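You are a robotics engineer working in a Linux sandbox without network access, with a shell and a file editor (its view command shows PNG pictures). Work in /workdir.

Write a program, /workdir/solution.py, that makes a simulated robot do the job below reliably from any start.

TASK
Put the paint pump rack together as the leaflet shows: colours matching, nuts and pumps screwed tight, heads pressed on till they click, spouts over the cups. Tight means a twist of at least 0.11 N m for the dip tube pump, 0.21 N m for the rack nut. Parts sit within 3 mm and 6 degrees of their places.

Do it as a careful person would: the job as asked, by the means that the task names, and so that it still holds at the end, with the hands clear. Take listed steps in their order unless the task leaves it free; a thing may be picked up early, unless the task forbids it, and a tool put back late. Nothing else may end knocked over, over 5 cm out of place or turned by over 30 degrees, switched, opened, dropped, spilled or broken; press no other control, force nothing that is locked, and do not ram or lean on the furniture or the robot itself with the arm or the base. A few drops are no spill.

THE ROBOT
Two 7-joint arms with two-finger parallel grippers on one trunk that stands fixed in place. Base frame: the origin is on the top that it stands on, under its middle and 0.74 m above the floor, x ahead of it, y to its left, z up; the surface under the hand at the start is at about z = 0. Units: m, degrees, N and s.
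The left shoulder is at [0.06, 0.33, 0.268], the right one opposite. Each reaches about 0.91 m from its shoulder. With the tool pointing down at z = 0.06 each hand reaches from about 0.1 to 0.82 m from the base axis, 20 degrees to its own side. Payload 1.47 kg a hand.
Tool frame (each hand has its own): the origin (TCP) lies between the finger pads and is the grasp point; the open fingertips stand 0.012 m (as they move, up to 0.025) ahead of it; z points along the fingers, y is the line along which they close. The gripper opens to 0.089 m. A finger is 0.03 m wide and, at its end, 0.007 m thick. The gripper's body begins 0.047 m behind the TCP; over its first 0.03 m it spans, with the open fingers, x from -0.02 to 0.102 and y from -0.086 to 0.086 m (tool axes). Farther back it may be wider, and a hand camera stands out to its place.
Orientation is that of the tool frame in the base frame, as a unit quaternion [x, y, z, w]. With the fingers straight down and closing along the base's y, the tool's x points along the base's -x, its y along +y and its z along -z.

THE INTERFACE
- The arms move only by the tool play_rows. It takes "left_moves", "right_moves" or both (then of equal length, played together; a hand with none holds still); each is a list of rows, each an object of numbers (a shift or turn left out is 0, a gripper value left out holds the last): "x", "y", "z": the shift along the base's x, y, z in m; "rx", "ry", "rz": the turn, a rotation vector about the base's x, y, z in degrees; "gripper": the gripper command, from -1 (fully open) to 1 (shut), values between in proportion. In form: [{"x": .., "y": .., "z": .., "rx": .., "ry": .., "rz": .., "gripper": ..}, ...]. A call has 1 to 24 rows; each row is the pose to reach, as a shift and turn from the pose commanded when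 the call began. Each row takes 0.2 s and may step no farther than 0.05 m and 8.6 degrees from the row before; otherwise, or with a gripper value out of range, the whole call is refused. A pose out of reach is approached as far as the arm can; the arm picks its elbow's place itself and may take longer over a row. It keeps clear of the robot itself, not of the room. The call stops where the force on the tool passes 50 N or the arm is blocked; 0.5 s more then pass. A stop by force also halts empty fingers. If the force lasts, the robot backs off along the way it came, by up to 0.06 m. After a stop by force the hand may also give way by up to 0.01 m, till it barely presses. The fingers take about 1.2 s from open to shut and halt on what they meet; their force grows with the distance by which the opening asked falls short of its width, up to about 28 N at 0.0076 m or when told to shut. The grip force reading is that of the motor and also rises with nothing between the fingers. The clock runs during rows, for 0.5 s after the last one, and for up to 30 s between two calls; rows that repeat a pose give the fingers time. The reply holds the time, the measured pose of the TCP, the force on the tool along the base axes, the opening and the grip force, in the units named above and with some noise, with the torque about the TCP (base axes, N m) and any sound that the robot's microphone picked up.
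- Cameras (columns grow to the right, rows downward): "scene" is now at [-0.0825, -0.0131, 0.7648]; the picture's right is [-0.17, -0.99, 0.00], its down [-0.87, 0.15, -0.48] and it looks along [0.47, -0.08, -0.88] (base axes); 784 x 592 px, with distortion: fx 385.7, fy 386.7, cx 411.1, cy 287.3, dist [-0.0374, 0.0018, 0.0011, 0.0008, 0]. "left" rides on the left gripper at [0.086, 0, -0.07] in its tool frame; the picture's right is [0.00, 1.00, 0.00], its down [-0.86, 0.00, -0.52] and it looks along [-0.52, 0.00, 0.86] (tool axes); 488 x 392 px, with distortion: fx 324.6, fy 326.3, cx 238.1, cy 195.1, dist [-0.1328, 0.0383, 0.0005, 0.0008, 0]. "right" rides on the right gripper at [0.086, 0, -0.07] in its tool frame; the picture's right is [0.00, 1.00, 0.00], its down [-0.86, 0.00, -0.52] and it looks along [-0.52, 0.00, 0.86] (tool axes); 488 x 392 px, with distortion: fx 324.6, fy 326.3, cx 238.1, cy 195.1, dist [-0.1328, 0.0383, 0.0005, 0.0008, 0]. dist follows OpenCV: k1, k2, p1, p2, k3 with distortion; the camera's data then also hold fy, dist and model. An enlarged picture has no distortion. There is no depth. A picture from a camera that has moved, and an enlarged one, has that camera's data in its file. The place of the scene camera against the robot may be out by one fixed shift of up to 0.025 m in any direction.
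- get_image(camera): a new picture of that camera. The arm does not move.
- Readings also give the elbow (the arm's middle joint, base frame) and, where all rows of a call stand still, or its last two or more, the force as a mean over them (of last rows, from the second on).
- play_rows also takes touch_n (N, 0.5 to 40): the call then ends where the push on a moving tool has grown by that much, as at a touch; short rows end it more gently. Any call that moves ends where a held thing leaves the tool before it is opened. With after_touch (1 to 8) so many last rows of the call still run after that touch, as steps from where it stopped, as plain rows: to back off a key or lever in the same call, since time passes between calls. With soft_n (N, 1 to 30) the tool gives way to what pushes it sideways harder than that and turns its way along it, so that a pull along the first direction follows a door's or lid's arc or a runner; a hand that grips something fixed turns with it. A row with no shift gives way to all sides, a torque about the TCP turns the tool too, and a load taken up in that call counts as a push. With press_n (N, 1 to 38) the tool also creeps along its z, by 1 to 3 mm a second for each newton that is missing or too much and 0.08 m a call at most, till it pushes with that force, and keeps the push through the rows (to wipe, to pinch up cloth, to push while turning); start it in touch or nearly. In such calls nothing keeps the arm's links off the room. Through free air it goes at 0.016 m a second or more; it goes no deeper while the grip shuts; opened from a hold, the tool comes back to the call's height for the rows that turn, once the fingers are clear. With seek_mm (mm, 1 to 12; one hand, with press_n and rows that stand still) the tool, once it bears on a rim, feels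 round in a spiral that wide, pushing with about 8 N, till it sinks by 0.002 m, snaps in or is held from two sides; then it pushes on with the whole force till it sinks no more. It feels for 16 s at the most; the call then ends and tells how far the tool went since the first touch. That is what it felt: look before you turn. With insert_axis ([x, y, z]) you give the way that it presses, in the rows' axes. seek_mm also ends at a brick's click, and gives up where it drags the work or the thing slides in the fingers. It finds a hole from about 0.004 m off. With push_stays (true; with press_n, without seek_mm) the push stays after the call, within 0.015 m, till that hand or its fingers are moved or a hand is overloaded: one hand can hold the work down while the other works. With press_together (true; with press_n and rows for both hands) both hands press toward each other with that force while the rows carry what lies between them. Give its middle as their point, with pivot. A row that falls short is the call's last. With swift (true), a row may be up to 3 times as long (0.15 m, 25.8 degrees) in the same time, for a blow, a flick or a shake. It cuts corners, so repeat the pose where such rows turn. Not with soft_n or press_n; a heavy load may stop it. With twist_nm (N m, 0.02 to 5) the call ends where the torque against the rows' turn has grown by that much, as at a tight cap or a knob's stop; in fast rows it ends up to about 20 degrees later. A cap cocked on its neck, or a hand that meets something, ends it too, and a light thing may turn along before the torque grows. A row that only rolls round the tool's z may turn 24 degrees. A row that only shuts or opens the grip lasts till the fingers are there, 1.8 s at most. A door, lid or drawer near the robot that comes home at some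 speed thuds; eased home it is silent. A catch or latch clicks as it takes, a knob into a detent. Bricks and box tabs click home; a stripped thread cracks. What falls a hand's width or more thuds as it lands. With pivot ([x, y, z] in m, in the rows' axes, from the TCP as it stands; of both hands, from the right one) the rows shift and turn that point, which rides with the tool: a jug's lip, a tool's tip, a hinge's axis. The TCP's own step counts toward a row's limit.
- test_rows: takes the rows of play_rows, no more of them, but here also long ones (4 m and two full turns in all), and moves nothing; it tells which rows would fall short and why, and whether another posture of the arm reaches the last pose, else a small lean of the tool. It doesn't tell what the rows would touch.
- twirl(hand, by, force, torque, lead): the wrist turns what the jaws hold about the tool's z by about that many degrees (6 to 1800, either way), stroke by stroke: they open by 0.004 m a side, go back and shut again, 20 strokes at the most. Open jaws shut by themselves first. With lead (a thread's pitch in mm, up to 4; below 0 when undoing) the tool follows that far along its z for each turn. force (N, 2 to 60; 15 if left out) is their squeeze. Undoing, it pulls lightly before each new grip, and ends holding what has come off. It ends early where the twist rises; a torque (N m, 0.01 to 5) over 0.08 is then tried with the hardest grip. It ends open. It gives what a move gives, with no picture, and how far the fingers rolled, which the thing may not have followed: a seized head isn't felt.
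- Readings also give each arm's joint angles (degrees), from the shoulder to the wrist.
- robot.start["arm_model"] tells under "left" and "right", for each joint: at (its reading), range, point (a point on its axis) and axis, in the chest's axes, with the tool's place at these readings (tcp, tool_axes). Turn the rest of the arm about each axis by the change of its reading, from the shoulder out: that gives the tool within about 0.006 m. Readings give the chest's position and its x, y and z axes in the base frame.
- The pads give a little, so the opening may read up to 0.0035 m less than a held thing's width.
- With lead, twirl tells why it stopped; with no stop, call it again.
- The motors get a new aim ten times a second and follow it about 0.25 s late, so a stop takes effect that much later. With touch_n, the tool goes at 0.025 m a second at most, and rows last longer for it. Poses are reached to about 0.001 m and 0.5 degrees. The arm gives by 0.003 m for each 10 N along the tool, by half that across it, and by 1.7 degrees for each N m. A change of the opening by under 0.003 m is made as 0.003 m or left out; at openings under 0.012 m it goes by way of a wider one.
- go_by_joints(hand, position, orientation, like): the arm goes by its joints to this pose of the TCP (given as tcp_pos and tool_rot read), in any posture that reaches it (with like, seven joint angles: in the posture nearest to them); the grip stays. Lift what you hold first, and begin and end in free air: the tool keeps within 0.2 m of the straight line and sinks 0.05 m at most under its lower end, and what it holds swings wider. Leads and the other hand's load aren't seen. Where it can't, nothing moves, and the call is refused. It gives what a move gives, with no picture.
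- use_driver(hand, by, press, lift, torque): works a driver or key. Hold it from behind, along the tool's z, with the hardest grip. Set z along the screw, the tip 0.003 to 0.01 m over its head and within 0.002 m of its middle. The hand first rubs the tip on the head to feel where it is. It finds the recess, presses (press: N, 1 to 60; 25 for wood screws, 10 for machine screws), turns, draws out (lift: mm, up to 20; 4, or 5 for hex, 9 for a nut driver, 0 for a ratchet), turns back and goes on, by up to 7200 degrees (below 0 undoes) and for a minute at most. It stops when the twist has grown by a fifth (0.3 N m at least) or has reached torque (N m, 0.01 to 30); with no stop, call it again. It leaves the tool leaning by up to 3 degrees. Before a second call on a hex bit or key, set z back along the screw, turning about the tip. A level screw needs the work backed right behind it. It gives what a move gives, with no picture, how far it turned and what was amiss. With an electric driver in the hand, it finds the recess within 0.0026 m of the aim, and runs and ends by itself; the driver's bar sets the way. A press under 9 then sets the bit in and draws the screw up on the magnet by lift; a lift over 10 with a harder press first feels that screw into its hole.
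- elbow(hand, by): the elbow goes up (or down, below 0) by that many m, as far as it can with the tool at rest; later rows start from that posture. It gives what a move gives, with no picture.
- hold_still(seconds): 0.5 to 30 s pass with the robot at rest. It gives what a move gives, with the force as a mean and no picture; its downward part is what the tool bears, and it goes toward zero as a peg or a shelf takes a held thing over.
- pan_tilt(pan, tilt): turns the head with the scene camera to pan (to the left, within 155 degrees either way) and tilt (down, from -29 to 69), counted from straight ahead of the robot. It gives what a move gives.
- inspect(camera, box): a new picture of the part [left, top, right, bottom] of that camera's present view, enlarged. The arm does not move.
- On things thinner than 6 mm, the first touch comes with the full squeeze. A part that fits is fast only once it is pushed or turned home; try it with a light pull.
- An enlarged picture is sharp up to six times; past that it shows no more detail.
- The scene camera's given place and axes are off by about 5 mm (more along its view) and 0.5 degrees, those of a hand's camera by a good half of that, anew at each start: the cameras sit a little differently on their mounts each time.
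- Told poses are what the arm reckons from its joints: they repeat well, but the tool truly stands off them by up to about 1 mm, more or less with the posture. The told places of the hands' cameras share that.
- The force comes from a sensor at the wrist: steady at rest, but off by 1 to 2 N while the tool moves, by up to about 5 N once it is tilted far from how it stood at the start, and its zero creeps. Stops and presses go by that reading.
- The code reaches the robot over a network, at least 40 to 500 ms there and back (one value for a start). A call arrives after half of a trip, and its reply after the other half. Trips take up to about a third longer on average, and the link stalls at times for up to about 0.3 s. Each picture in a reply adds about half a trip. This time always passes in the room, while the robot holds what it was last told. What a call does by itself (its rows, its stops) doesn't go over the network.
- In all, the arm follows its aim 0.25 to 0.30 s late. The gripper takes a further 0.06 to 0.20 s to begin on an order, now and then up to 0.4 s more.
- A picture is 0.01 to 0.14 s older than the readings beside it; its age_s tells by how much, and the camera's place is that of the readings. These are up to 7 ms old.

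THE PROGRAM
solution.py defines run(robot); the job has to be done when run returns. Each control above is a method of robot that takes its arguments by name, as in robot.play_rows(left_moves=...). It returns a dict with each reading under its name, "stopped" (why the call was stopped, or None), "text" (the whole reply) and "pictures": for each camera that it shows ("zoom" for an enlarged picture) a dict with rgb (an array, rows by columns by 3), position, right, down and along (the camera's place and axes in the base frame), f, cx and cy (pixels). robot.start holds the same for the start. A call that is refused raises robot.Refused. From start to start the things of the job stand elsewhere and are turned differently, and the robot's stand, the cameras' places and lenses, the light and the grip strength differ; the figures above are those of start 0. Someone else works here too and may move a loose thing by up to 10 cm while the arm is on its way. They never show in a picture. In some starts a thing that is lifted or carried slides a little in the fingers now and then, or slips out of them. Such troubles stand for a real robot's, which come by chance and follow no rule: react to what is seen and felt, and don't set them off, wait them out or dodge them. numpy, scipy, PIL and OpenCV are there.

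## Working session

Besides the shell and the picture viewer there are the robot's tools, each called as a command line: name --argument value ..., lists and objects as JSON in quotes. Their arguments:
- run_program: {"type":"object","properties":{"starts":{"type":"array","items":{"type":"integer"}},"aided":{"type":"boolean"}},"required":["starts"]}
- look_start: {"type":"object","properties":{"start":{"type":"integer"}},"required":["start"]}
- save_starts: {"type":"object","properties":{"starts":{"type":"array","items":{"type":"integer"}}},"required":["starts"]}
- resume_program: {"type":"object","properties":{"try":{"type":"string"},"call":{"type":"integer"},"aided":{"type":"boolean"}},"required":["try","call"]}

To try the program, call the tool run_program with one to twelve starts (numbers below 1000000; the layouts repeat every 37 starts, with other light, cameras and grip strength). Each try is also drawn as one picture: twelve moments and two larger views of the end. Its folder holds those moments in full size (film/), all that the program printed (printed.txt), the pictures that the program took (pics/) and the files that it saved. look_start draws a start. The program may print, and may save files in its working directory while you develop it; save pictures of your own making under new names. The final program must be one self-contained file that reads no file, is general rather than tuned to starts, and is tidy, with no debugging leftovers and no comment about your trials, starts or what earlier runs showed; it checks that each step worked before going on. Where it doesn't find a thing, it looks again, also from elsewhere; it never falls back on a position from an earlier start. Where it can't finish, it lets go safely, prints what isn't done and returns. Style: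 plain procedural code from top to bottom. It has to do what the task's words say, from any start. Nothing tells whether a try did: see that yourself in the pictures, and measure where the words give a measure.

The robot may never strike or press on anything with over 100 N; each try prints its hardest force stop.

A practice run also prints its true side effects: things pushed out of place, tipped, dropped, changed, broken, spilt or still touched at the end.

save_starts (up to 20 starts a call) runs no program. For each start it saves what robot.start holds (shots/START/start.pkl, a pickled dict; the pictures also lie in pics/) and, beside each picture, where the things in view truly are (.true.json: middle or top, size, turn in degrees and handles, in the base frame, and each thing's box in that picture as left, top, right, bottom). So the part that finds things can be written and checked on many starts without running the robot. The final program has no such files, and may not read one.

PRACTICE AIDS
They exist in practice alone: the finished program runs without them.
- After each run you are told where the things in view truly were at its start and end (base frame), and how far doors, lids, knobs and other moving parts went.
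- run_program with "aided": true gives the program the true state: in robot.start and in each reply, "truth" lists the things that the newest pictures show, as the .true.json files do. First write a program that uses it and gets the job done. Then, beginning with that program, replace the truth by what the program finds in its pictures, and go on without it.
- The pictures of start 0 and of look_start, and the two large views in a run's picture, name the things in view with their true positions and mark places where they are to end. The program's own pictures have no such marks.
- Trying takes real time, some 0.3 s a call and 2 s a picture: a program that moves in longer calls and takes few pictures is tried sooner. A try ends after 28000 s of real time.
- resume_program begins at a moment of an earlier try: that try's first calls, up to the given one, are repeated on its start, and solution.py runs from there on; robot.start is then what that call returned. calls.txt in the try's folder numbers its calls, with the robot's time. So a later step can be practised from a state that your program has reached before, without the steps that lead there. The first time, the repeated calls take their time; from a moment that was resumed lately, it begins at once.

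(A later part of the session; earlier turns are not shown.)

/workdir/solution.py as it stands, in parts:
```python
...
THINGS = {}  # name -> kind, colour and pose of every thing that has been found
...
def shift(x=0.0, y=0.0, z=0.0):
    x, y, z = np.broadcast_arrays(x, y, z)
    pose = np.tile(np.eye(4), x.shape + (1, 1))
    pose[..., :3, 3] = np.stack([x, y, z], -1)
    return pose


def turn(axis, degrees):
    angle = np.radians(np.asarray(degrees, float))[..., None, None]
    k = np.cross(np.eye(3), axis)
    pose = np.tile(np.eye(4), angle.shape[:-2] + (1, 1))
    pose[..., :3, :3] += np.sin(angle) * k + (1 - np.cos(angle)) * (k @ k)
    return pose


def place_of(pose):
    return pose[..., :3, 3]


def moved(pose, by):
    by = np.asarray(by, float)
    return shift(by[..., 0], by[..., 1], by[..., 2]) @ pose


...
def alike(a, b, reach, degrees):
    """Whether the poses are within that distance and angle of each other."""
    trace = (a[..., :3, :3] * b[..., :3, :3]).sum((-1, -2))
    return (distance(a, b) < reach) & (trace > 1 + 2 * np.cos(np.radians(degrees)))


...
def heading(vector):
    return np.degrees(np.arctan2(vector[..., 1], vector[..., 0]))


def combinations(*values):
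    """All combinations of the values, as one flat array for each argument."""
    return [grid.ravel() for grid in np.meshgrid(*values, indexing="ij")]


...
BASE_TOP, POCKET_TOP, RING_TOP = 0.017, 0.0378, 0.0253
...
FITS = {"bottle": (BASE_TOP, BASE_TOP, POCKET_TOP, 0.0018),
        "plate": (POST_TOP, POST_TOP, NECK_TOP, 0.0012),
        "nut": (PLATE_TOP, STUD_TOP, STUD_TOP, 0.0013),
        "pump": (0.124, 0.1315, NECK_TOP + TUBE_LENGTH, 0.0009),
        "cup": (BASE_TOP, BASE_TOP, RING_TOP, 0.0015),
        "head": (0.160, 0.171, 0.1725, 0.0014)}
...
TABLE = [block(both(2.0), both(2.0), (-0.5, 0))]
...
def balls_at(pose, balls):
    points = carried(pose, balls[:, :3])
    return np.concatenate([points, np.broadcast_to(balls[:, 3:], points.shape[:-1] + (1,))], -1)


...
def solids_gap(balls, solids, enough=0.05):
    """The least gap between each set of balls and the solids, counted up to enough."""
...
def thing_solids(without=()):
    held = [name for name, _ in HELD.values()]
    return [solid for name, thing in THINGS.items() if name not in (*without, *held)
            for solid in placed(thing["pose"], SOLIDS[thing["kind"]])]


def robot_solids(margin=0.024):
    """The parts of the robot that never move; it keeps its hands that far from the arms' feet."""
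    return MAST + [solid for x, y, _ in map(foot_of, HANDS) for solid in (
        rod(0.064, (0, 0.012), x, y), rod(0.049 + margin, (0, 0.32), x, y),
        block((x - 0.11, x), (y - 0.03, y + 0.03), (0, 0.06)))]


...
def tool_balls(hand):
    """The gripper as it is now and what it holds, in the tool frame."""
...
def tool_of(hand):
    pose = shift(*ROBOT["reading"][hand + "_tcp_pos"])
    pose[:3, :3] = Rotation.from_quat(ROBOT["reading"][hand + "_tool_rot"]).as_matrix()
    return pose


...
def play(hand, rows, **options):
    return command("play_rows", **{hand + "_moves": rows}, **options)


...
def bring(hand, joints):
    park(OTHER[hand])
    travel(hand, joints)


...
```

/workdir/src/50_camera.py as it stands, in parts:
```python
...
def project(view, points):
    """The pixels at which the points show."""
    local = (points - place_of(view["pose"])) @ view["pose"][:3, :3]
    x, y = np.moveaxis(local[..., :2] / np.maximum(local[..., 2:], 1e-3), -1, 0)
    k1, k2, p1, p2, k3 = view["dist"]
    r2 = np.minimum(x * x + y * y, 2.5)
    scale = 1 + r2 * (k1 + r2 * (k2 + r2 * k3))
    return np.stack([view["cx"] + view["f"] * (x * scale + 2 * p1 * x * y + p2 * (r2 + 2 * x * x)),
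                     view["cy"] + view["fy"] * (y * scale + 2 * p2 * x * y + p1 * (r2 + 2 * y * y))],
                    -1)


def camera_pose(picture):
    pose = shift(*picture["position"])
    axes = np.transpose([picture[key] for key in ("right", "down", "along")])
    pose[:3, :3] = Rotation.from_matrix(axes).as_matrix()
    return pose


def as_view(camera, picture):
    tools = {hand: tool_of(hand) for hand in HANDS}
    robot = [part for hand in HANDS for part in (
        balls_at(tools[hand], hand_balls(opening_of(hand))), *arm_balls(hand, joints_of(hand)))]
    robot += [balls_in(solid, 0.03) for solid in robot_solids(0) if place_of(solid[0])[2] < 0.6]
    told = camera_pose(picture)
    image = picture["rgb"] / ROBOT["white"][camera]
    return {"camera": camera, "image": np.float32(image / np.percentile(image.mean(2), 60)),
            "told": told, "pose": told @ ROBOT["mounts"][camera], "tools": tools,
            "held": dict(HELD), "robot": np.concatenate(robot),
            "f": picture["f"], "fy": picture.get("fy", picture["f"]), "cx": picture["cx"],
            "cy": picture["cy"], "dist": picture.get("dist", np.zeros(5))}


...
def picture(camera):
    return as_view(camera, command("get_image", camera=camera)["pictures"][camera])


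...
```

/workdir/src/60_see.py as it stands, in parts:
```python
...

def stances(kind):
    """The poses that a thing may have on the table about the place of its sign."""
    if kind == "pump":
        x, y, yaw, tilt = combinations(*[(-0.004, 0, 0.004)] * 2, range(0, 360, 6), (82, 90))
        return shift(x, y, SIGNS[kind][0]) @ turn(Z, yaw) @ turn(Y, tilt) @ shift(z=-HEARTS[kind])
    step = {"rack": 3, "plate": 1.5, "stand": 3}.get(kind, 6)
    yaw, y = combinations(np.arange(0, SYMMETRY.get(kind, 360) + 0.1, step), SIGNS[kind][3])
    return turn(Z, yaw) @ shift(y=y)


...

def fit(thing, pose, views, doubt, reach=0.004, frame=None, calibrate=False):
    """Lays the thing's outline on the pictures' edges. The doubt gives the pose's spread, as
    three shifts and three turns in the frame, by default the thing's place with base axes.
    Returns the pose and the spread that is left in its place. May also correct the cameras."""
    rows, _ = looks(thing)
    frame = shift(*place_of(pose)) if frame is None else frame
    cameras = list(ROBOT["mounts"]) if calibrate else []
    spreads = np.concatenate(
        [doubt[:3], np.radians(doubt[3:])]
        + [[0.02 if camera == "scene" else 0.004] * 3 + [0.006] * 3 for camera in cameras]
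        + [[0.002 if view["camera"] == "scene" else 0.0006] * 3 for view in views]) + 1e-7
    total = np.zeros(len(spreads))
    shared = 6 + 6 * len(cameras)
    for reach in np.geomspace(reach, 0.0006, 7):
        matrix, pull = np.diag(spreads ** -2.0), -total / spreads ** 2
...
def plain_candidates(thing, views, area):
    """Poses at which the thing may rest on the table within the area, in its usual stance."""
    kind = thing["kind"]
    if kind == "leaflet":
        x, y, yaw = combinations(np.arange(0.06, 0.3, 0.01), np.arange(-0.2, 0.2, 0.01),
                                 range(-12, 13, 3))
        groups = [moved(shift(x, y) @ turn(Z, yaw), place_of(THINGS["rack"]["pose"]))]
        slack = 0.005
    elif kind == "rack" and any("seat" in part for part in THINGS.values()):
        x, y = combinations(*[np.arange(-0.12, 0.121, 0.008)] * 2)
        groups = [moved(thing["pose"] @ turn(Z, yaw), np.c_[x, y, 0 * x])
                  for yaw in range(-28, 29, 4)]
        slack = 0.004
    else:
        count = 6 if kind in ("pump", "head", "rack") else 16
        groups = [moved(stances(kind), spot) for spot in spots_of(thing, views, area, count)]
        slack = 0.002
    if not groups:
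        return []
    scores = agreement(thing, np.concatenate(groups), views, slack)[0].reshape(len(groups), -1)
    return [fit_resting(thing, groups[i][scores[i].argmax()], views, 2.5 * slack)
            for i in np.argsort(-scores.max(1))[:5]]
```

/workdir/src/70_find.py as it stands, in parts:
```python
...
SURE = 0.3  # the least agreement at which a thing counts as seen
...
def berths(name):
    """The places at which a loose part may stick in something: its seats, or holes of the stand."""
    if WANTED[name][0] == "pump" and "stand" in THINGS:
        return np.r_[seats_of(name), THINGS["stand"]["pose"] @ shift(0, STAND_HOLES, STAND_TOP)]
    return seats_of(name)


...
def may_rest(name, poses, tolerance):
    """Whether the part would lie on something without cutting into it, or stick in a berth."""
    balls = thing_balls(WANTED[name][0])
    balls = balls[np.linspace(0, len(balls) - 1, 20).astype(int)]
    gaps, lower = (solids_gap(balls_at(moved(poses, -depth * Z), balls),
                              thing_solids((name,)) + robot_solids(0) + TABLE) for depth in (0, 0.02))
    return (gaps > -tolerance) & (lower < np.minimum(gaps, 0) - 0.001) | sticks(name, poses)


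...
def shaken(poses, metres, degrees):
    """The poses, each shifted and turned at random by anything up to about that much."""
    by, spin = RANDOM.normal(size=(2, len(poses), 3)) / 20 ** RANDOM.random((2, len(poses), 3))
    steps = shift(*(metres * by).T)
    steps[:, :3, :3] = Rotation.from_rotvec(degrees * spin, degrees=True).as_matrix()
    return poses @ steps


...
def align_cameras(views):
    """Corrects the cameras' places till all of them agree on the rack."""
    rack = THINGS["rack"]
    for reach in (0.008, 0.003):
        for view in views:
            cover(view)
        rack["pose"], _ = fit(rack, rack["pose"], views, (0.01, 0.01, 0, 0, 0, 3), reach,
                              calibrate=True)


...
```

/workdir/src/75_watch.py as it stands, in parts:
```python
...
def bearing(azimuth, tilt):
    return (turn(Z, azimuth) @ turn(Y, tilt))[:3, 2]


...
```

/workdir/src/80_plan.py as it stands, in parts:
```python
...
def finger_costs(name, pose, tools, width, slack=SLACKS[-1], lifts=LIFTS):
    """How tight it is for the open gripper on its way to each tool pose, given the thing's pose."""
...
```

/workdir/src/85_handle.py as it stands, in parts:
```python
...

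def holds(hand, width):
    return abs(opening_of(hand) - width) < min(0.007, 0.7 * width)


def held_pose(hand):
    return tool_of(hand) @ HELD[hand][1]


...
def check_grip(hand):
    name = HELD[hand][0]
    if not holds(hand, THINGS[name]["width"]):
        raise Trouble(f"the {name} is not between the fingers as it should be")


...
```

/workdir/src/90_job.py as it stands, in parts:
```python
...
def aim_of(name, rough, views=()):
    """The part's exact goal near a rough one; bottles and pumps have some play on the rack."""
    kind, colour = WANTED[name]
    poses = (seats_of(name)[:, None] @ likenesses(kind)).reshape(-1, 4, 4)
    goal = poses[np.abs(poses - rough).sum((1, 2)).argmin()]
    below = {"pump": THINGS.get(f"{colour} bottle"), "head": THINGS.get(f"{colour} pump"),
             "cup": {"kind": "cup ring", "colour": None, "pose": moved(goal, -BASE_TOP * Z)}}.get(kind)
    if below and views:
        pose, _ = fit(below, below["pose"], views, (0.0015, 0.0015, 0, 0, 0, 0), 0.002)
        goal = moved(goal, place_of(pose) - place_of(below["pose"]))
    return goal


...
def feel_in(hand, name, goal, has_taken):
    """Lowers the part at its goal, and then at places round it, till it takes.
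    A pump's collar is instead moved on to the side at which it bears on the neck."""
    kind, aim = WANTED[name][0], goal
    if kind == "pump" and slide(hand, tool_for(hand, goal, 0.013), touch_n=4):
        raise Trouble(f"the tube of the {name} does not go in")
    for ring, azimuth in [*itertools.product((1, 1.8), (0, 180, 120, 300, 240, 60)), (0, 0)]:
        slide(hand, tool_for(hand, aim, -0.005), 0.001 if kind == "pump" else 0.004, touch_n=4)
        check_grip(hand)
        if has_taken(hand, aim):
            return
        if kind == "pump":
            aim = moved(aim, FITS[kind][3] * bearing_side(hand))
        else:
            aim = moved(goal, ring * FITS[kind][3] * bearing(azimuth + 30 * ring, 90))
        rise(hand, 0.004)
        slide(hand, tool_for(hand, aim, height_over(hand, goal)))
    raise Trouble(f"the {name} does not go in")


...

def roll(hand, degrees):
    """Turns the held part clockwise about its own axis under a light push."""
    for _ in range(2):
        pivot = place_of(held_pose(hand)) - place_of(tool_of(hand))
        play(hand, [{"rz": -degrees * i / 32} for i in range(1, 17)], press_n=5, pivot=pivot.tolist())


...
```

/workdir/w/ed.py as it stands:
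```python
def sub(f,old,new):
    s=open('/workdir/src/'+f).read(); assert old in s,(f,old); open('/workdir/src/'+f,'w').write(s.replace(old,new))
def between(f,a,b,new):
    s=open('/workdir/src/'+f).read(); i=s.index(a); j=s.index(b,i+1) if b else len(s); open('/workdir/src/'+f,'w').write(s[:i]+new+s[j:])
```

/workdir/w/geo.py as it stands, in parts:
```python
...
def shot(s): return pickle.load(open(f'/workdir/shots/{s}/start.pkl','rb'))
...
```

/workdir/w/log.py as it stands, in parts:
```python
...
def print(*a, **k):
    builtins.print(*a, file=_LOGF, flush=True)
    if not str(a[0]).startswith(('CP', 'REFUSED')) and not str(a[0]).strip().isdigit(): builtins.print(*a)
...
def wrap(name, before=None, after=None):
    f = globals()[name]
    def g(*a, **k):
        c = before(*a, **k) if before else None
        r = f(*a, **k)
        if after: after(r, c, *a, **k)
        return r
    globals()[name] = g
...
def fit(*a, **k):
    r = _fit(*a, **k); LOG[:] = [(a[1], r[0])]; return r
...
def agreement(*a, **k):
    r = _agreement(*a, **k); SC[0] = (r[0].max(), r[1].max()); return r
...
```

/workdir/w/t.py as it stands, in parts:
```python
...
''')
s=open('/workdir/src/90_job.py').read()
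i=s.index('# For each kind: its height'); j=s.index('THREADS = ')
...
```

```bash
cd /workdir; awk 'length>100 {print FILENAME":"FNR": "$0}' src/*.py; cat w/ed.py w/build.py; cat w/log.py; cat w/aid.py; cat w/brief.sh w/story.sh
```

```text
src/50_camera.py:12:                      view["cy"] + view["fy"] * (y * scale + 2 * p2 * x * y + p1 * (r2 + 2 * y * y))],
src/70_find.py:54:                               thing_solids((name,)) + robot_solids(0) + TABLE) for depth in (0, 0.02))
src/70_find.py:62:     points = np.stack(combinations(*(np.arange(*span, 0.007) for span in (*area, (0.004, 0.19)))), -1)
src/70_find.py:95:     """The evidence for each pose; for a part that has been handled, less what showed there before."""
src/70_find.py:110:         yaws, rolls, reach = heading(THINGS["rack"]["pose"][:3, 0]), 0, np.array([0.012, 0.1, 0.012])
src/70_find.py:113:     poses = np.r_[shaken(poses, 0.006, 50), shaken(np.repeat(berths(name), 1000, 0) @ heart, 0.02, 50)]
src/75_watch.py:56:         if costs.min() < np.inf and solids_gap(balls_at(tools, tool_balls(hand)), solids).min() > 0.01:
src/80_plan.py:106:             gaps[free] = np.minimum(gaps[free], solids_gap(balls_at(stage[free], balls), solids, 0.02))
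src/80_plan.py:164:     costs = [finger_costs(name, goal, own, THINGS[name]["width"]) for goal, own in zip(goals, tools)]
src/80_plan.py:184:     for yaw in [yaw for yaw in yaws if not alike(turn(Z, yaw) @ stance, THINGS[name]["pose"], 9, 25)]:
src/90_job.py:13:              "cup": {"kind": "cup ring", "colour": None, "pose": moved(goal, -BASE_TOP * Z)}}.get(kind)
src/90_job.py:138:         play(hand, [{"rz": -degrees * i / 32} for i in range(1, 17)], press_n=5, pivot=pivot.tolist())
src/90_job.py:271:     pose, _ = fit(thing, THINGS["rack"]["pose"] @ seat, views, (0.002, 0.002, 0.002, 1, 1, 2), 0.003)
def sub(f,old,new):
    s=open('/workdir/src/'+f).read(); assert old in s,(f,old); open('/workdir/src/'+f,'w').write(s.replace(old,new))
def between(f,a,b,new):
    s=open('/workdir/src/'+f).read(); i=s.index(a); j=s.index(b,i+1) if b else len(s); open('/workdir/src/'+f,'w').write(s[:i]+new+s[j:])
import glob,sys
parts=[open(f).read().strip('\n') for f in sorted(glob.glob('/workdir/src/*.py'))]
text='\n\n\n'.join(parts)+'\n'
open('/workdir/w/sol.py','w').write(text)
for f in sys.argv[1:]: text+='\n\n'+open(f).read()
open('/workdir/solution.py','w').write(text)
print(len(text.split('\n')),'lines')
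# ---- logging overlay
LOG = []
import builtins
_LOGF = open('log.txt', 'w')
def print(*a, **k):
    builtins.print(*a, file=_LOGF, flush=True)
    if not str(a[0]).startswith(('CP', 'REFUSED')) and not str(a[0]).strip().isdigit(): builtins.print(*a)
def log(*a): print('%6.0f' % ROBOT['reading']['time'], *a, flush=True)
def wrap(name, before=None, after=None):
    f = globals()[name]
    def g(*a, **k):
        c = before(*a, **k) if before else None
        r = f(*a, **k)
        if after: after(r, c, *a, **k)
        return r
    globals()[name] = g
def _mount_before(name):
    TAG[0] = name; checkpoint(name.replace(' ', '_'))
wrap('mount', _mount_before)
wrap('plan_pick', lambda *a: time.process_time(), lambda r, c, name, goals, fitting: log(' plan', name, '' if fitting else 'relay z %.3f tilt %.0f' % (goals[0][2, 3], angle_between(goals[0][:3, 2], Z)), r and (r['hand'], round(float(r['cost']), 1), r['slack'], r['width'], 'lean', round(float(angle_between(r['grip'][:3, 2], -Z))), 'way', r['lifts'][3].round(3).tolist()), 'cpu %.1f' % (time.process_time() - c)))
def _recheck_after(r, c, name, views):
    d = rel(THINGS[name]['pose'], c)
    if not r or np.abs(d[0]).max() > 1.5 or np.abs(d[1]).max() > 2: log('  recheck', name, r, d)
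wrap('recheck', lambda name, views: THINGS[name]['pose'], _recheck_after)
wrap('measure_hold', lambda hand, views: held_pose(hand), lambda r, c, hand, views: log('  hold %.2f' % r, rel(held_pose(hand), c), 'w', opening_of(hand)))
wrap('find', lambda name: log('  find', name), lambda r, c, name: log('  found', name, place_of(THINGS[name]['pose']).round(3), THINGS[name]['pose'][:3, 2].round(2)))
for _n in ('is_down', 'thread_takes', 'stem_enters'):
    wrap(_n, None, lambda r, c, hand, goal, n=_n: log('  ' + n, bool(r), rel(held_pose(hand), goal)[0], 'F', ROBOT['reading'][hand + '_force'], 'w', opening_of(hand), ROBOT['sounds']))
wrap('push_straight', None, lambda r, c, hand, tool, *a: log('  push', r, rel(tool_of(hand), tool)[0], 'F', ROBOT['reading'][hand + '_force']))
wrap('set_down', lambda hand: log('  set_down', HELD[hand][0]))
_command2 = command
def command(name, **kw):
    r = _command2(name, **kw)
    x = extra(r) if 'left_tcp_pos' in r else ''
    if name == 'twirl': log('  twirl', 'z %.4f' % place_of(tool_of(kw['hand']))[2], x[:230])
    elif x and not ('as much as was asked' in x and 'heard' not in x and kw.get('touch_n', 9) < 5) and name in ('play_rows', 'go_by_joints'): log('  !', name, x[:200])
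    return r
_fit = fit
def fit(*a, **k):
    r = _fit(*a, **k); LOG[:] = [(a[1], r[0])]; return r
_agreement = agreement
SC = [0]
def agreement(*a, **k):
    r = _agreement(*a, **k); SC[0] = (r[0].max(), r[1].max()); return r
_check_seat = check_seat
def check_seat(hand, name, goal):
    try: _check_seat(hand, name, goal)
    finally: log('  seat', name, rel(LOG[0][1], LOG[0][0]), 'score %.2f seen %.2f' % SC[0])
wrap('survey', None, lambda r, c: (log('survey missing', [n for n in WANTED if n not in THINGS]), checkpoint('survey')))
_run = run
def run(robot):
    try: _run(robot)
    finally: checkpoint('end'); save()
wrap('roll', lambda hand, d: (place_of(tool_of(hand))[2], joints_of(hand)[6]), lambda r, c, hand, d: log('   roll %.0f sank %.2f j7 %.0f' % (d, 1e3 * (c[0] - place_of(tool_of(hand))[2]), c[1])))

wrap('plan_drag', None, lambda r, c, name: log(' drag', name, r and (r[0], r[3].round(3))))
wrap('best_match', None, lambda r, c, name, views, area, fallen=False: fallen and log('   match', name, len(views), '%.2f' % r[0], r[1] is not None and (place_of(r[1]).round(3).tolist(), round(float(angle_between(r[1][:3, 2], Z))))))
wrap('recover', lambda: checkpoint('recover'))
wrap('pull_rack', None, lambda r, c, name: log(' drag rack for', name, r))
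# ---- development overlay
import pickle, time, sys, json
np.set_printoptions(precision=4, suppress=True, linewidth=160)
KINDS = {"pump rack base": "rack", "square bottle": "bottle", "drip cup": "cup", "neck plate": "plate", "dip tube pump": "pump",
         "pump head": "head", "rack nut": "nut", "drying stand": "stand", "leaflet": "leaflet"}
KEPT = []
T0 = time.time()
def keep(view, tag=''):
    v = {k: x for k, x in view.items() if not k.startswith('_')}; v['tag'] = tag; KEPT.append(v); return view
def save(name='pics.pkl'): pickle.dump(KEPT, open(name, 'wb'))
def extra(r):
    skip=('time','left_tcp','left_tool','left_force','left_torque','left_width','left_gripper','left_joint','left_elbow','left_mean','chest','head pan','left joints allow','truth')
    skip=skip+tuple(s.replace('left','right') for s in skip)
    return ' | '.join(l for l in r['text'].split('\n') if not l.startswith(skip)).replace('; the commanded pose now lies on the row\'s line, as far along as the tool got','')
def show(tag, h):
    r = ROBOT['reading']
    print(tag,'t',r['time'],'p',r[h+'_tcp_pos'],'F',r[h+'_force'],'T',r[h+'_torque'],'w',r[h+'_width'],'g',r[h+'_gripper_force'],'|',extra(r))
def truth_pose(t):
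    k = KINDS[t['name']]; c = np.array(t['centre'])
    return k, c, t['yaw'], t['tilt']
def known_things(s):
    out = []
    for c in ('scene', 'left', 'right'):
        for t in json.load(open(f'/workdir/shots/{s}/pics/000_{c}.true.json'))['things']:
            if not any(o['name'] == t['name'] and o['centre'] == t['centre'] for o in out): out.append(t)
    return out
def pose_from_truth(t):
    k = KINDS[t['name']]; c = np.array(t['centre']); yaw = t['yaw']; foot = t['foot_top_z'][0]
    if k == 'rack': return k, shift(c[0], c[1], 0) @ turn(Z, yaw + 90) @ shift(0.024)
    if k in ('plate', 'stand'): return k, shift(c[0], c[1], foot) @ turn(Z, yaw + 90)
    if k == 'head': return k, shift(c[0], c[1], foot) @ turn(Z, yaw - 90) @ shift(-0.023)
    if k == 'leaflet': return k, shift(c[0], c[1], 0) @ turn(Z, yaw + 90) @ shift(-0.0965)
    if k == 'pump': return k, shift(*c) @ turn(Z, yaw) @ turn(Y, -t['tilt']) @ shift(z=0.07 - 0.048)
    return k, shift(c[0], c[1], foot) @ turn(Z, yaw)
def fill_things(ts):
    for i, t in enumerate(ts):
        k, p = pose_from_truth(t); THINGS[k if k in ('rack', 'plate', 'stand', 'leaflet') else f'{k}{i}'] = dict(kind=k, pose=p, colour=None)
_as_view = as_view
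def as_view(camera, picture):
    v = _as_view(camera, picture); v['rgb'] = picture['rgb']; return v
def keep(view, tag=''):
    v = {k: x for k, x in view.items() if k not in ('image', 'hides', 'rgb')}; v['tag'] = tag; v['robot'] = np.float32(v['robot'])
    v['jpg'] = cv2.imencode('.jpg', view['rgb'], [cv2.IMWRITE_JPEG_QUALITY, 97, cv2.IMWRITE_JPEG_SAMPLING_FACTOR, cv2.IMWRITE_JPEG_SAMPLING_FACTOR_444])[1]
    KEPT.append(v); return view
def revive(v):
    v = dict(v)
    if 'jpg' in v: v['rgb'] = cv2.imdecode(v['jpg'], 1)
    image = v['rgb'] / ROBOT['white'][v['camera']]
    v['image'] = np.float32(image / np.percentile(image.mean(2), 60))
    if 'held' not in v:
        v['held'] = {}; v['robot'] = np.concatenate([v['robot']] + [balls_in(solid, 0.03) for solid in robot_solids(0)])
    return v
def overlay(view, items, scale=1.0, gamma=1.0):
    I = cv2.resize(view['rgb'], None, fx=scale, fy=scale, interpolation=cv2.INTER_CUBIC)
    for thing, pose in items:
        rows, _ = looks(thing)
        p, n, sh = outline(rows, (place_of(view['pose']) - place_of(pose)) @ pose[:3, :3]); p = carried(pose, p); uv = project(view, p)
        vis = in_sight(view, p, uv) if 'hides' in view else sh
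        for u, ok in zip((uv[sh] + .5) * scale - .5, vis[sh]):
            if np.abs(u).max() < 5000: cv2.circle(I, (int(u[0] * 8), int(u[1] * 8)), 6, (0, 255, 0) if ok else (255, 0, 255), -1, cv2.LINE_AA, 3)
    return I
CALLS = [0]
_command = command
TRUTH = []
def command(name, **kw):
    try: r = _command(name, **kw)
    except ROBOT['link'].Refused as e: print('REFUSED', name, str(e)[:150]); raise
    CALLS[0] += 1
    if 'truth' in r: TRUTH[:] = r['truth']
    return r
def checkpoint(tag):
    R = {k: v for k, v in ROBOT.items() if k not in ('link', 'backdrop')}; R['reading'] = {k: v for k, v in R['reading'].items() if k != 'pictures'}
    R['lenses'] = {c: {k: (np.zeros(v.shape, bool) if k == 'image' else v) for k, v in l.items() if k not in ('rgb', 'hides')} for c, l in R['lenses'].items()}
    pickle.dump((THINGS, HELD, R, CALLS[0]), open(f'state_{tag}_{CALLS[0]}.pkl', 'wb'))
    print('CP', tag, CALLS[0], 't', ROBOT['reading']['time'], 'real', round(time.time() - T0))
def restore(robot, path, call=0):
    t, h, r, c = pickle.load(open('/workdir/runs/' + path, 'rb')); THINGS.update(t); HELD.update(h); ROBOT.update(r); ROBOT['link'] = robot; CALLS[0] = call or c; ROBOT.setdefault('sounds', ''); ROBOT.setdefault('failures', []); ROBOT.setdefault('handled', set()); ROBOT.setdefault('rack at first', THINGS['rack']['pose'])
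def rel(a, b):
    d = np.linalg.inv(b) @ a
    return (place_of(d) * 1e3).round(1).tolist(), Rotation.from_matrix(d[:3, :3]).as_rotvec(degrees=True).round(1).tolist()
def snap(views, items, name, px=440):
    ims = [overlay(v, items, px / v['rgb'].shape[1] * 1.5) for v in views]
    h = max(i.shape[0] for i in ims)
    cv2.imwrite(name + '.jpg', np.hstack([np.pad(i, ((0, h - i.shape[0]), (0, 0), (0, 0))) for i in ims])[..., ::-1])
TAG = ['']
def as_view(camera, picture):
    v = _as_view(camera, picture); v['rgb'] = picture['rgb']; v['n'] = CALLS[0]
    if CALLS[0]: keep(v, TAG[0])
    return v
def mounts(): return {c: rel(m, np.eye(4)) for c, m in ROBOT['mounts'].items()}

def load_backdrop(d):
    import glob
    now = dict(THINGS), dict(HELD)
    t, h, r, c = pickle.load(open(glob.glob(f'/workdir/runs/{d}/state_survey_*.pkl')[0], 'rb'))
    THINGS.clear(); HELD.clear(); THINGS.update(t)
    V = [revive(v) for v in pickle.load(open(f'/workdir/runs/{d}/pics.pkl', 'rb')) if v['n'] <= c][1:-8]
    for v in V: v['pose'] = v['told'] @ r['mounts'][v['camera']]
    ROBOT['backdrop'] = [backdrop_of(v) for v in V]
    THINGS.clear(); THINGS.update(now[0]); HELD.update(now[1])
#!/bin/bash
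# brief.sh run start...
r=$1; shift
for s in "$@"; do echo == $s; python3 - /workdir/runs/${r}_start$s/log.txt <<'PY'
import sys,re
part='';tries=0
for l in open(sys.argv[1]):
    l=l.rstrip()
    if l.startswith('CP'):
        part=l.split()[1]+'@'+l.split()[2]; continue
    nums=[abs(float(x)) for x in re.findall(r'-?\d+\.\d+',l)]
    if ' hold ' in l and nums[0]>0.33 and max(nums[1:7])<2.6: continue
    if ' seat ' in l and nums[6]>0.45 and max(nums[:6])<2.6: continue
    if 'recheck' in l and ('None' in l or ('True' in l and max(nums)<4.5)): continue
    if ' plan ' in l and 'relay' not in l and 'None' not in l and nums[0]<9: continue
    if re.search(r'push |heard: snap$|stem_enters True|survey missing \[\]|^REFUSED|set_down|  roll |twirl z.*strokes: \d+$|twirl.*asked for$',l): continue
    if 'is_down False' in l: tries+=1; last=nums[2]; continue
    if 'is_down True' in l:
        if tries>2: print(part,'tries',tries,last)
        tries=0; continue
    if 'thread_takes True' in l: continue
    if tries: print(part,'tries',tries,last); tries=0
    l=re.sub(r' F \[[^]]*\]| cpu .*|stopped \((left|right) hand\): |, .way., \[0.0, 0.0, 0.03\]','',l); l=re.sub(r' +',' ',l)
    print(part,l[:170])
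PY
done
#!/bin/bash
# story.sh run start...
r=$1; shift
for s in "$@"; do echo == $s; grep -E "DROP|found|truth|relay|drag|^[a-z].*: |seat |Not done|put together|survey missing \[.+\]|  ! |match" /workdir/runs/${r}_start$s/log.txt | grep -vE "relay.*None|heard: snap$" | sed -E 's/ cpu .*//; s/, .way., \[0.0, 0.0, 0.03\]//; s/ +/ /g; s/ seat ([a-z]+ ?[a-z0-9]*) .*/ SEAT \1/; s/; the commanded pose.*//; s/play_rows stopped //; s/the force on the tool changed by as much as was asked/touch/' | cut -c1-130; done
```

```bash
cd /workdir/w; cp -r ../src /workdir/w/src_bak9; cat > t9.py <<'EOF'
from ed import *
sub('50_camera.py','''    return np.stack([view["cx"] + view["f"] * (x * scale + 2 * p1 * x * y + p2 * (r2 + 2 * x * x)),
                     view["cy"] + view["fy"] * (y * scale + 2 * p2 * x * y + p1 * (r2 + 2 * y * y))],
                    -1)
''','''    column = view["cx"] + view["f"] * (x * scale + 2 * p1 * x * y + p2 * (r2 + 2 * x * x))
    row = view["cy"] + view["fy"] * (y * scale + 2 * p2 * x * y + p1 * (r2 + 2 * y * y))
    return np.stack([column, row], -1)
''')
between('50_camera.py','def camera_pose','def as_view','''def camera_pose(shot):
    pose = shift(*shot["position"])
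    axes = np.transpose([shot[key] for key in ("right", "down", "along")])
    pose[:3, :3] = Rotation.from_matrix(axes).as_matrix()
    return pose


''')
sub('50_camera.py','def as_view(camera, picture):','def as_view(camera, shot):')
sub('50_camera.py','''    told = camera_pose(picture)
    image = picture["rgb"]''','''    told = camera_pose(shot)
    image = shot["rgb"]''')
sub('50_camera.py','''            "f": picture["f"], "fy": picture.get("fy", picture["f"]), "cx": picture["cx"],
            "cy": picture["cy"], "dist": picture.get("dist", np.zeros(5))}''','''            "f": shot["f"], "fy": shot.get("fy", shot["f"]), "cx": shot["cx"], "cy": shot["cy"],
            "dist": shot.get("dist", np.zeros(5))}''')
sub('70_find.py','''    gaps, lower = (solids_gap(balls_at(moved(poses, -depth * Z), balls),
                              thing_solids((name,)) + robot_solids(0) + TABLE) for depth in (0, 0.02))
''','''    solids = thing_solids((name,)) + robot_solids(0) + TABLE
    gaps, lower = (solids_gap(balls_at(moved(poses, -down * Z), balls), solids)
                   for down in (0, 0.02))
''')
sub('70_find.py','''    points = np.stack(combinations(*(np.arange(*span, 0.007) for span in (*area, (0.004, 0.19)))), -1)
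''','''    xs, ys, zs = (np.arange(*span, 0.007) for span in (*area, (0.004, 0.19)))
    points = np.stack(combinations(xs, ys, zs), -1)
''')
sub('70_find.py','"""The evidence for each pose; for a part that has been handled, less what showed there before."""','"""The evidence for each pose; for a handled part, less what showed there before."""')
sub('70_find.py','''        yaws, rolls, reach = heading(THINGS["rack"]["pose"][:3, 0]), 0, np.array([0.012, 0.1, 0.012])
''','''        yaws, rolls = heading(THINGS["rack"]["pose"][:3, 0]), 0
        reach = np.array([0.012, 0.1, 0.012])
''')
sub('70_find.py','''    poses = np.r_[shaken(poses, 0.006, 50), shaken(np.repeat(berths(name), 1000, 0) @ heart, 0.02, 50)]
''','''    stuck = np.repeat(berths(name), 1000, 0) @ heart
    poses = np.r_[shaken(poses, 0.006, 50), shaken(stuck, 0.02, 50)]
''')
sub('75_watch.py','''        if costs.min() < np.inf and solids_gap(balls_at(tools, tool_balls(hand)), solids).min() > 0.01:
            views = []
            for roll in rolls:
                bring(hand, np.r_[joints[costs.argmin(), 0, :6], roll])
''','''        gap = solids_gap(balls_at(tools, tool_balls(hand)), solids).min()
        if costs.min() < np.inf and gap > 0.01:
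            views = []
            for roll in rolls:
                bring(hand, np.r_[joints[costs.argmin(), 0, :6], roll])
''')
sub('80_plan.py','''            gaps[free] = np.minimum(gaps[free], solids_gap(balls_at(stage[free], balls), solids, 0.02))
''','''            here = solids_gap(balls_at(stage[free], balls), solids, 0.02)
            gaps[free] = np.minimum(gaps[free], here)
''')
sub('80_plan.py','''    costs = [finger_costs(name, goal, own, THINGS[name]["width"]) for goal, own in zip(goals, tools)]
''','''    costs = [finger_costs(name, *pair, THINGS[name]["width"]) for pair in zip(goals, tools)]
''')
sub('80_plan.py','''    for yaw in [yaw for yaw in yaws if not alike(turn(Z, yaw) @ stance, THINGS[name]["pose"], 9, 25)]:
''','''    for yaw in yaws:
        if alike(turn(Z, yaw) @ stance, THINGS[name]["pose"], np.inf, 25):
            continue
''')
sub('90_job.py','''    below = {"pump": THINGS.get(f"{colour} bottle"), "head": THINGS.get(f"{colour} pump"),
             "cup": {"kind": "cup ring", "colour": None, "pose": moved(goal, -BASE_TOP * Z)}}.get(kind)
''','''    cup_ring = {"kind": "cup ring", "colour": None, "pose": moved(goal, -BASE_TOP * Z)}
    below = {"pump": THINGS.get(f"{colour} bottle"), "head": THINGS.get(f"{colour} pump"),
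             "cup": cup_ring}.get(kind)
''')
sub('90_job.py','''        pivot = place_of(held_pose(hand)) - place_of(tool_of(hand))
        play(hand, [{"rz": -degrees * i / 32} for i in range(1, 17)], press_n=5, pivot=pivot.tolist())
''','''        pivot = (place_of(held_pose(hand)) - place_of(tool_of(hand))).tolist()
        play(hand, [{"rz": -degrees * i / 32} for i in range(1, 17)], press_n=5, pivot=pivot)
''')
sub('90_job.py','''    pose, _ = fit(thing, THINGS["rack"]["pose"] @ seat, views, (0.002, 0.002, 0.002, 1, 1, 2), 0.003)
    (score,), _ = agreement(thing, pose[None], views, 0.0006)
    if score < 0.6 * SURE or not alike(pose, THINGS["rack"]["pose"] @ seat, 0.004, 6):
''','''    home = THINGS["rack"]["pose"] @ seat
    pose, _ = fit(thing, home, views, (0.002, 0.002, 0.002, 1, 1, 2), 0.003)
    (score,), _ = agreement(thing, pose[None], views, 0.0006)
    if score < 0.6 * SURE or not alike(pose, home, 0.004, 6):
''')
# names that hid functions
s=open('/workdir/src/90_job.py').read()
s=s.replace('def roll(hand','def screw(hand').replace('    roll(hand, ','    screw(hand, ')
s=s.replace('for ring, azimuth in','for far, azimuth in').replace('ring * FITS[kind][3] * bearing(azimuth + 30 * ring, 90)','far * FITS[kind][3] * bearing(azimuth + 30 * far, 90)')
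open('/workdir/src/90_job.py','w').write(s)
s=open('/workdir/src/85_handle.py').read()
s=s.replace('def holds(hand, width):','def spans(hand, width):').replace('not holds(hand','not spans(hand')
open('/workdir/src/85_handle.py','w').write(s)
sub('90_job.py','not holds(hand','not spans(hand')
s=open('/workdir/src/60_see.py').read()
s=s.replace('frame=None, calibrate=False','frame=None, align=False').replace('if calibrate','if align').replace('def stances(kind)','def usual_poses(kind)').replace('moved(stances(kind), spot)','moved(usual_poses(kind), spot)')
open('/workdir/src/60_see.py','w').write(s)
sub('70_find.py','''        rack["pose"], _ = fit(rack, rack["pose"], views, (0.01, 0.01, 0, 0, 0, 3), reach,
                              calibrate=True)''','''        rack["pose"], _ = fit(rack, rack["pose"], views, (0.01, 0.01, 0, 0, 0, 3), reach,
                              align=True)''')
s=open('log.py').read().replace("wrap('roll'","wrap('screw'"); open('log.py','w').write(s)
EOF
python3 t9.py && python3 build.py && awk 'length>100 {print FILENAME":"FNR": "$0}' ../src/*.py; grep -n "calibrate\|stances\|holds(" ../src/*.py; python3 - <<'EOF'
import ast,builtins
t=ast.parse(open('/workdir/solution.py').read())
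top={n.name for n in t.body if isinstance(n,(ast.FunctionDef,ast.ClassDef))}
for n in t.body:
    if isinstance(n,ast.Assign):
        for x in ast.walk(n):
            if isinstance(x,ast.Name) and isinstance(x.ctx,ast.Store): top.add(x.id)
for n in t.body:
    if isinstance(n,ast.FunctionDef):
        loc={a.arg for a in ast.walk(n) if isinstance(a,ast.arg)}|{x.id for x in ast.walk(n) if isinstance(x,ast.Name) and isinstance(x.ctx,ast.Store)}
        f={m.name for m in t.body if isinstance(m,ast.FunctionDef)}
        if loc&f: print(n.name,loc&f)
        for x in ast.walk(n):
            if isinstance(x,ast.Name) and isinstance(x.ctx,ast.Load) and x.id not in loc|top|set(dir(builtins))|{'np','cv2','Rotation','itertools','functools','contextlib','refusal','trouble'}: print('undefined',n.name,x.id)
EOF
```

```text
2327 lines
../src/70_find.py:175:def calibrate(views):
../src/75_watch.py:40:    calibrate(views)
../src/80_plan.py:204:    stances = [needed, *turn(X, TILTS.get(kind, [90]))]
../src/80_plan.py:205:    stances += [THINGS[name]["pose"]] * (kind != "plate")
../src/80_plan.py:208:        stances += sorted(askew, key=lambda stance: abs(stance[2, 2] - needed[2, 2]))
../src/80_plan.py:209:    for stance in stances:
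```

```bash
cd /workdir/w; python3 build.py aid.py log.py; python3 -c "import ast;ast.parse(open('/workdir/solution.py').read())"; df -h /workdir | tail -1
```

```text
2490 lines
/dev/vda        252G   12G   70G  14% /
```

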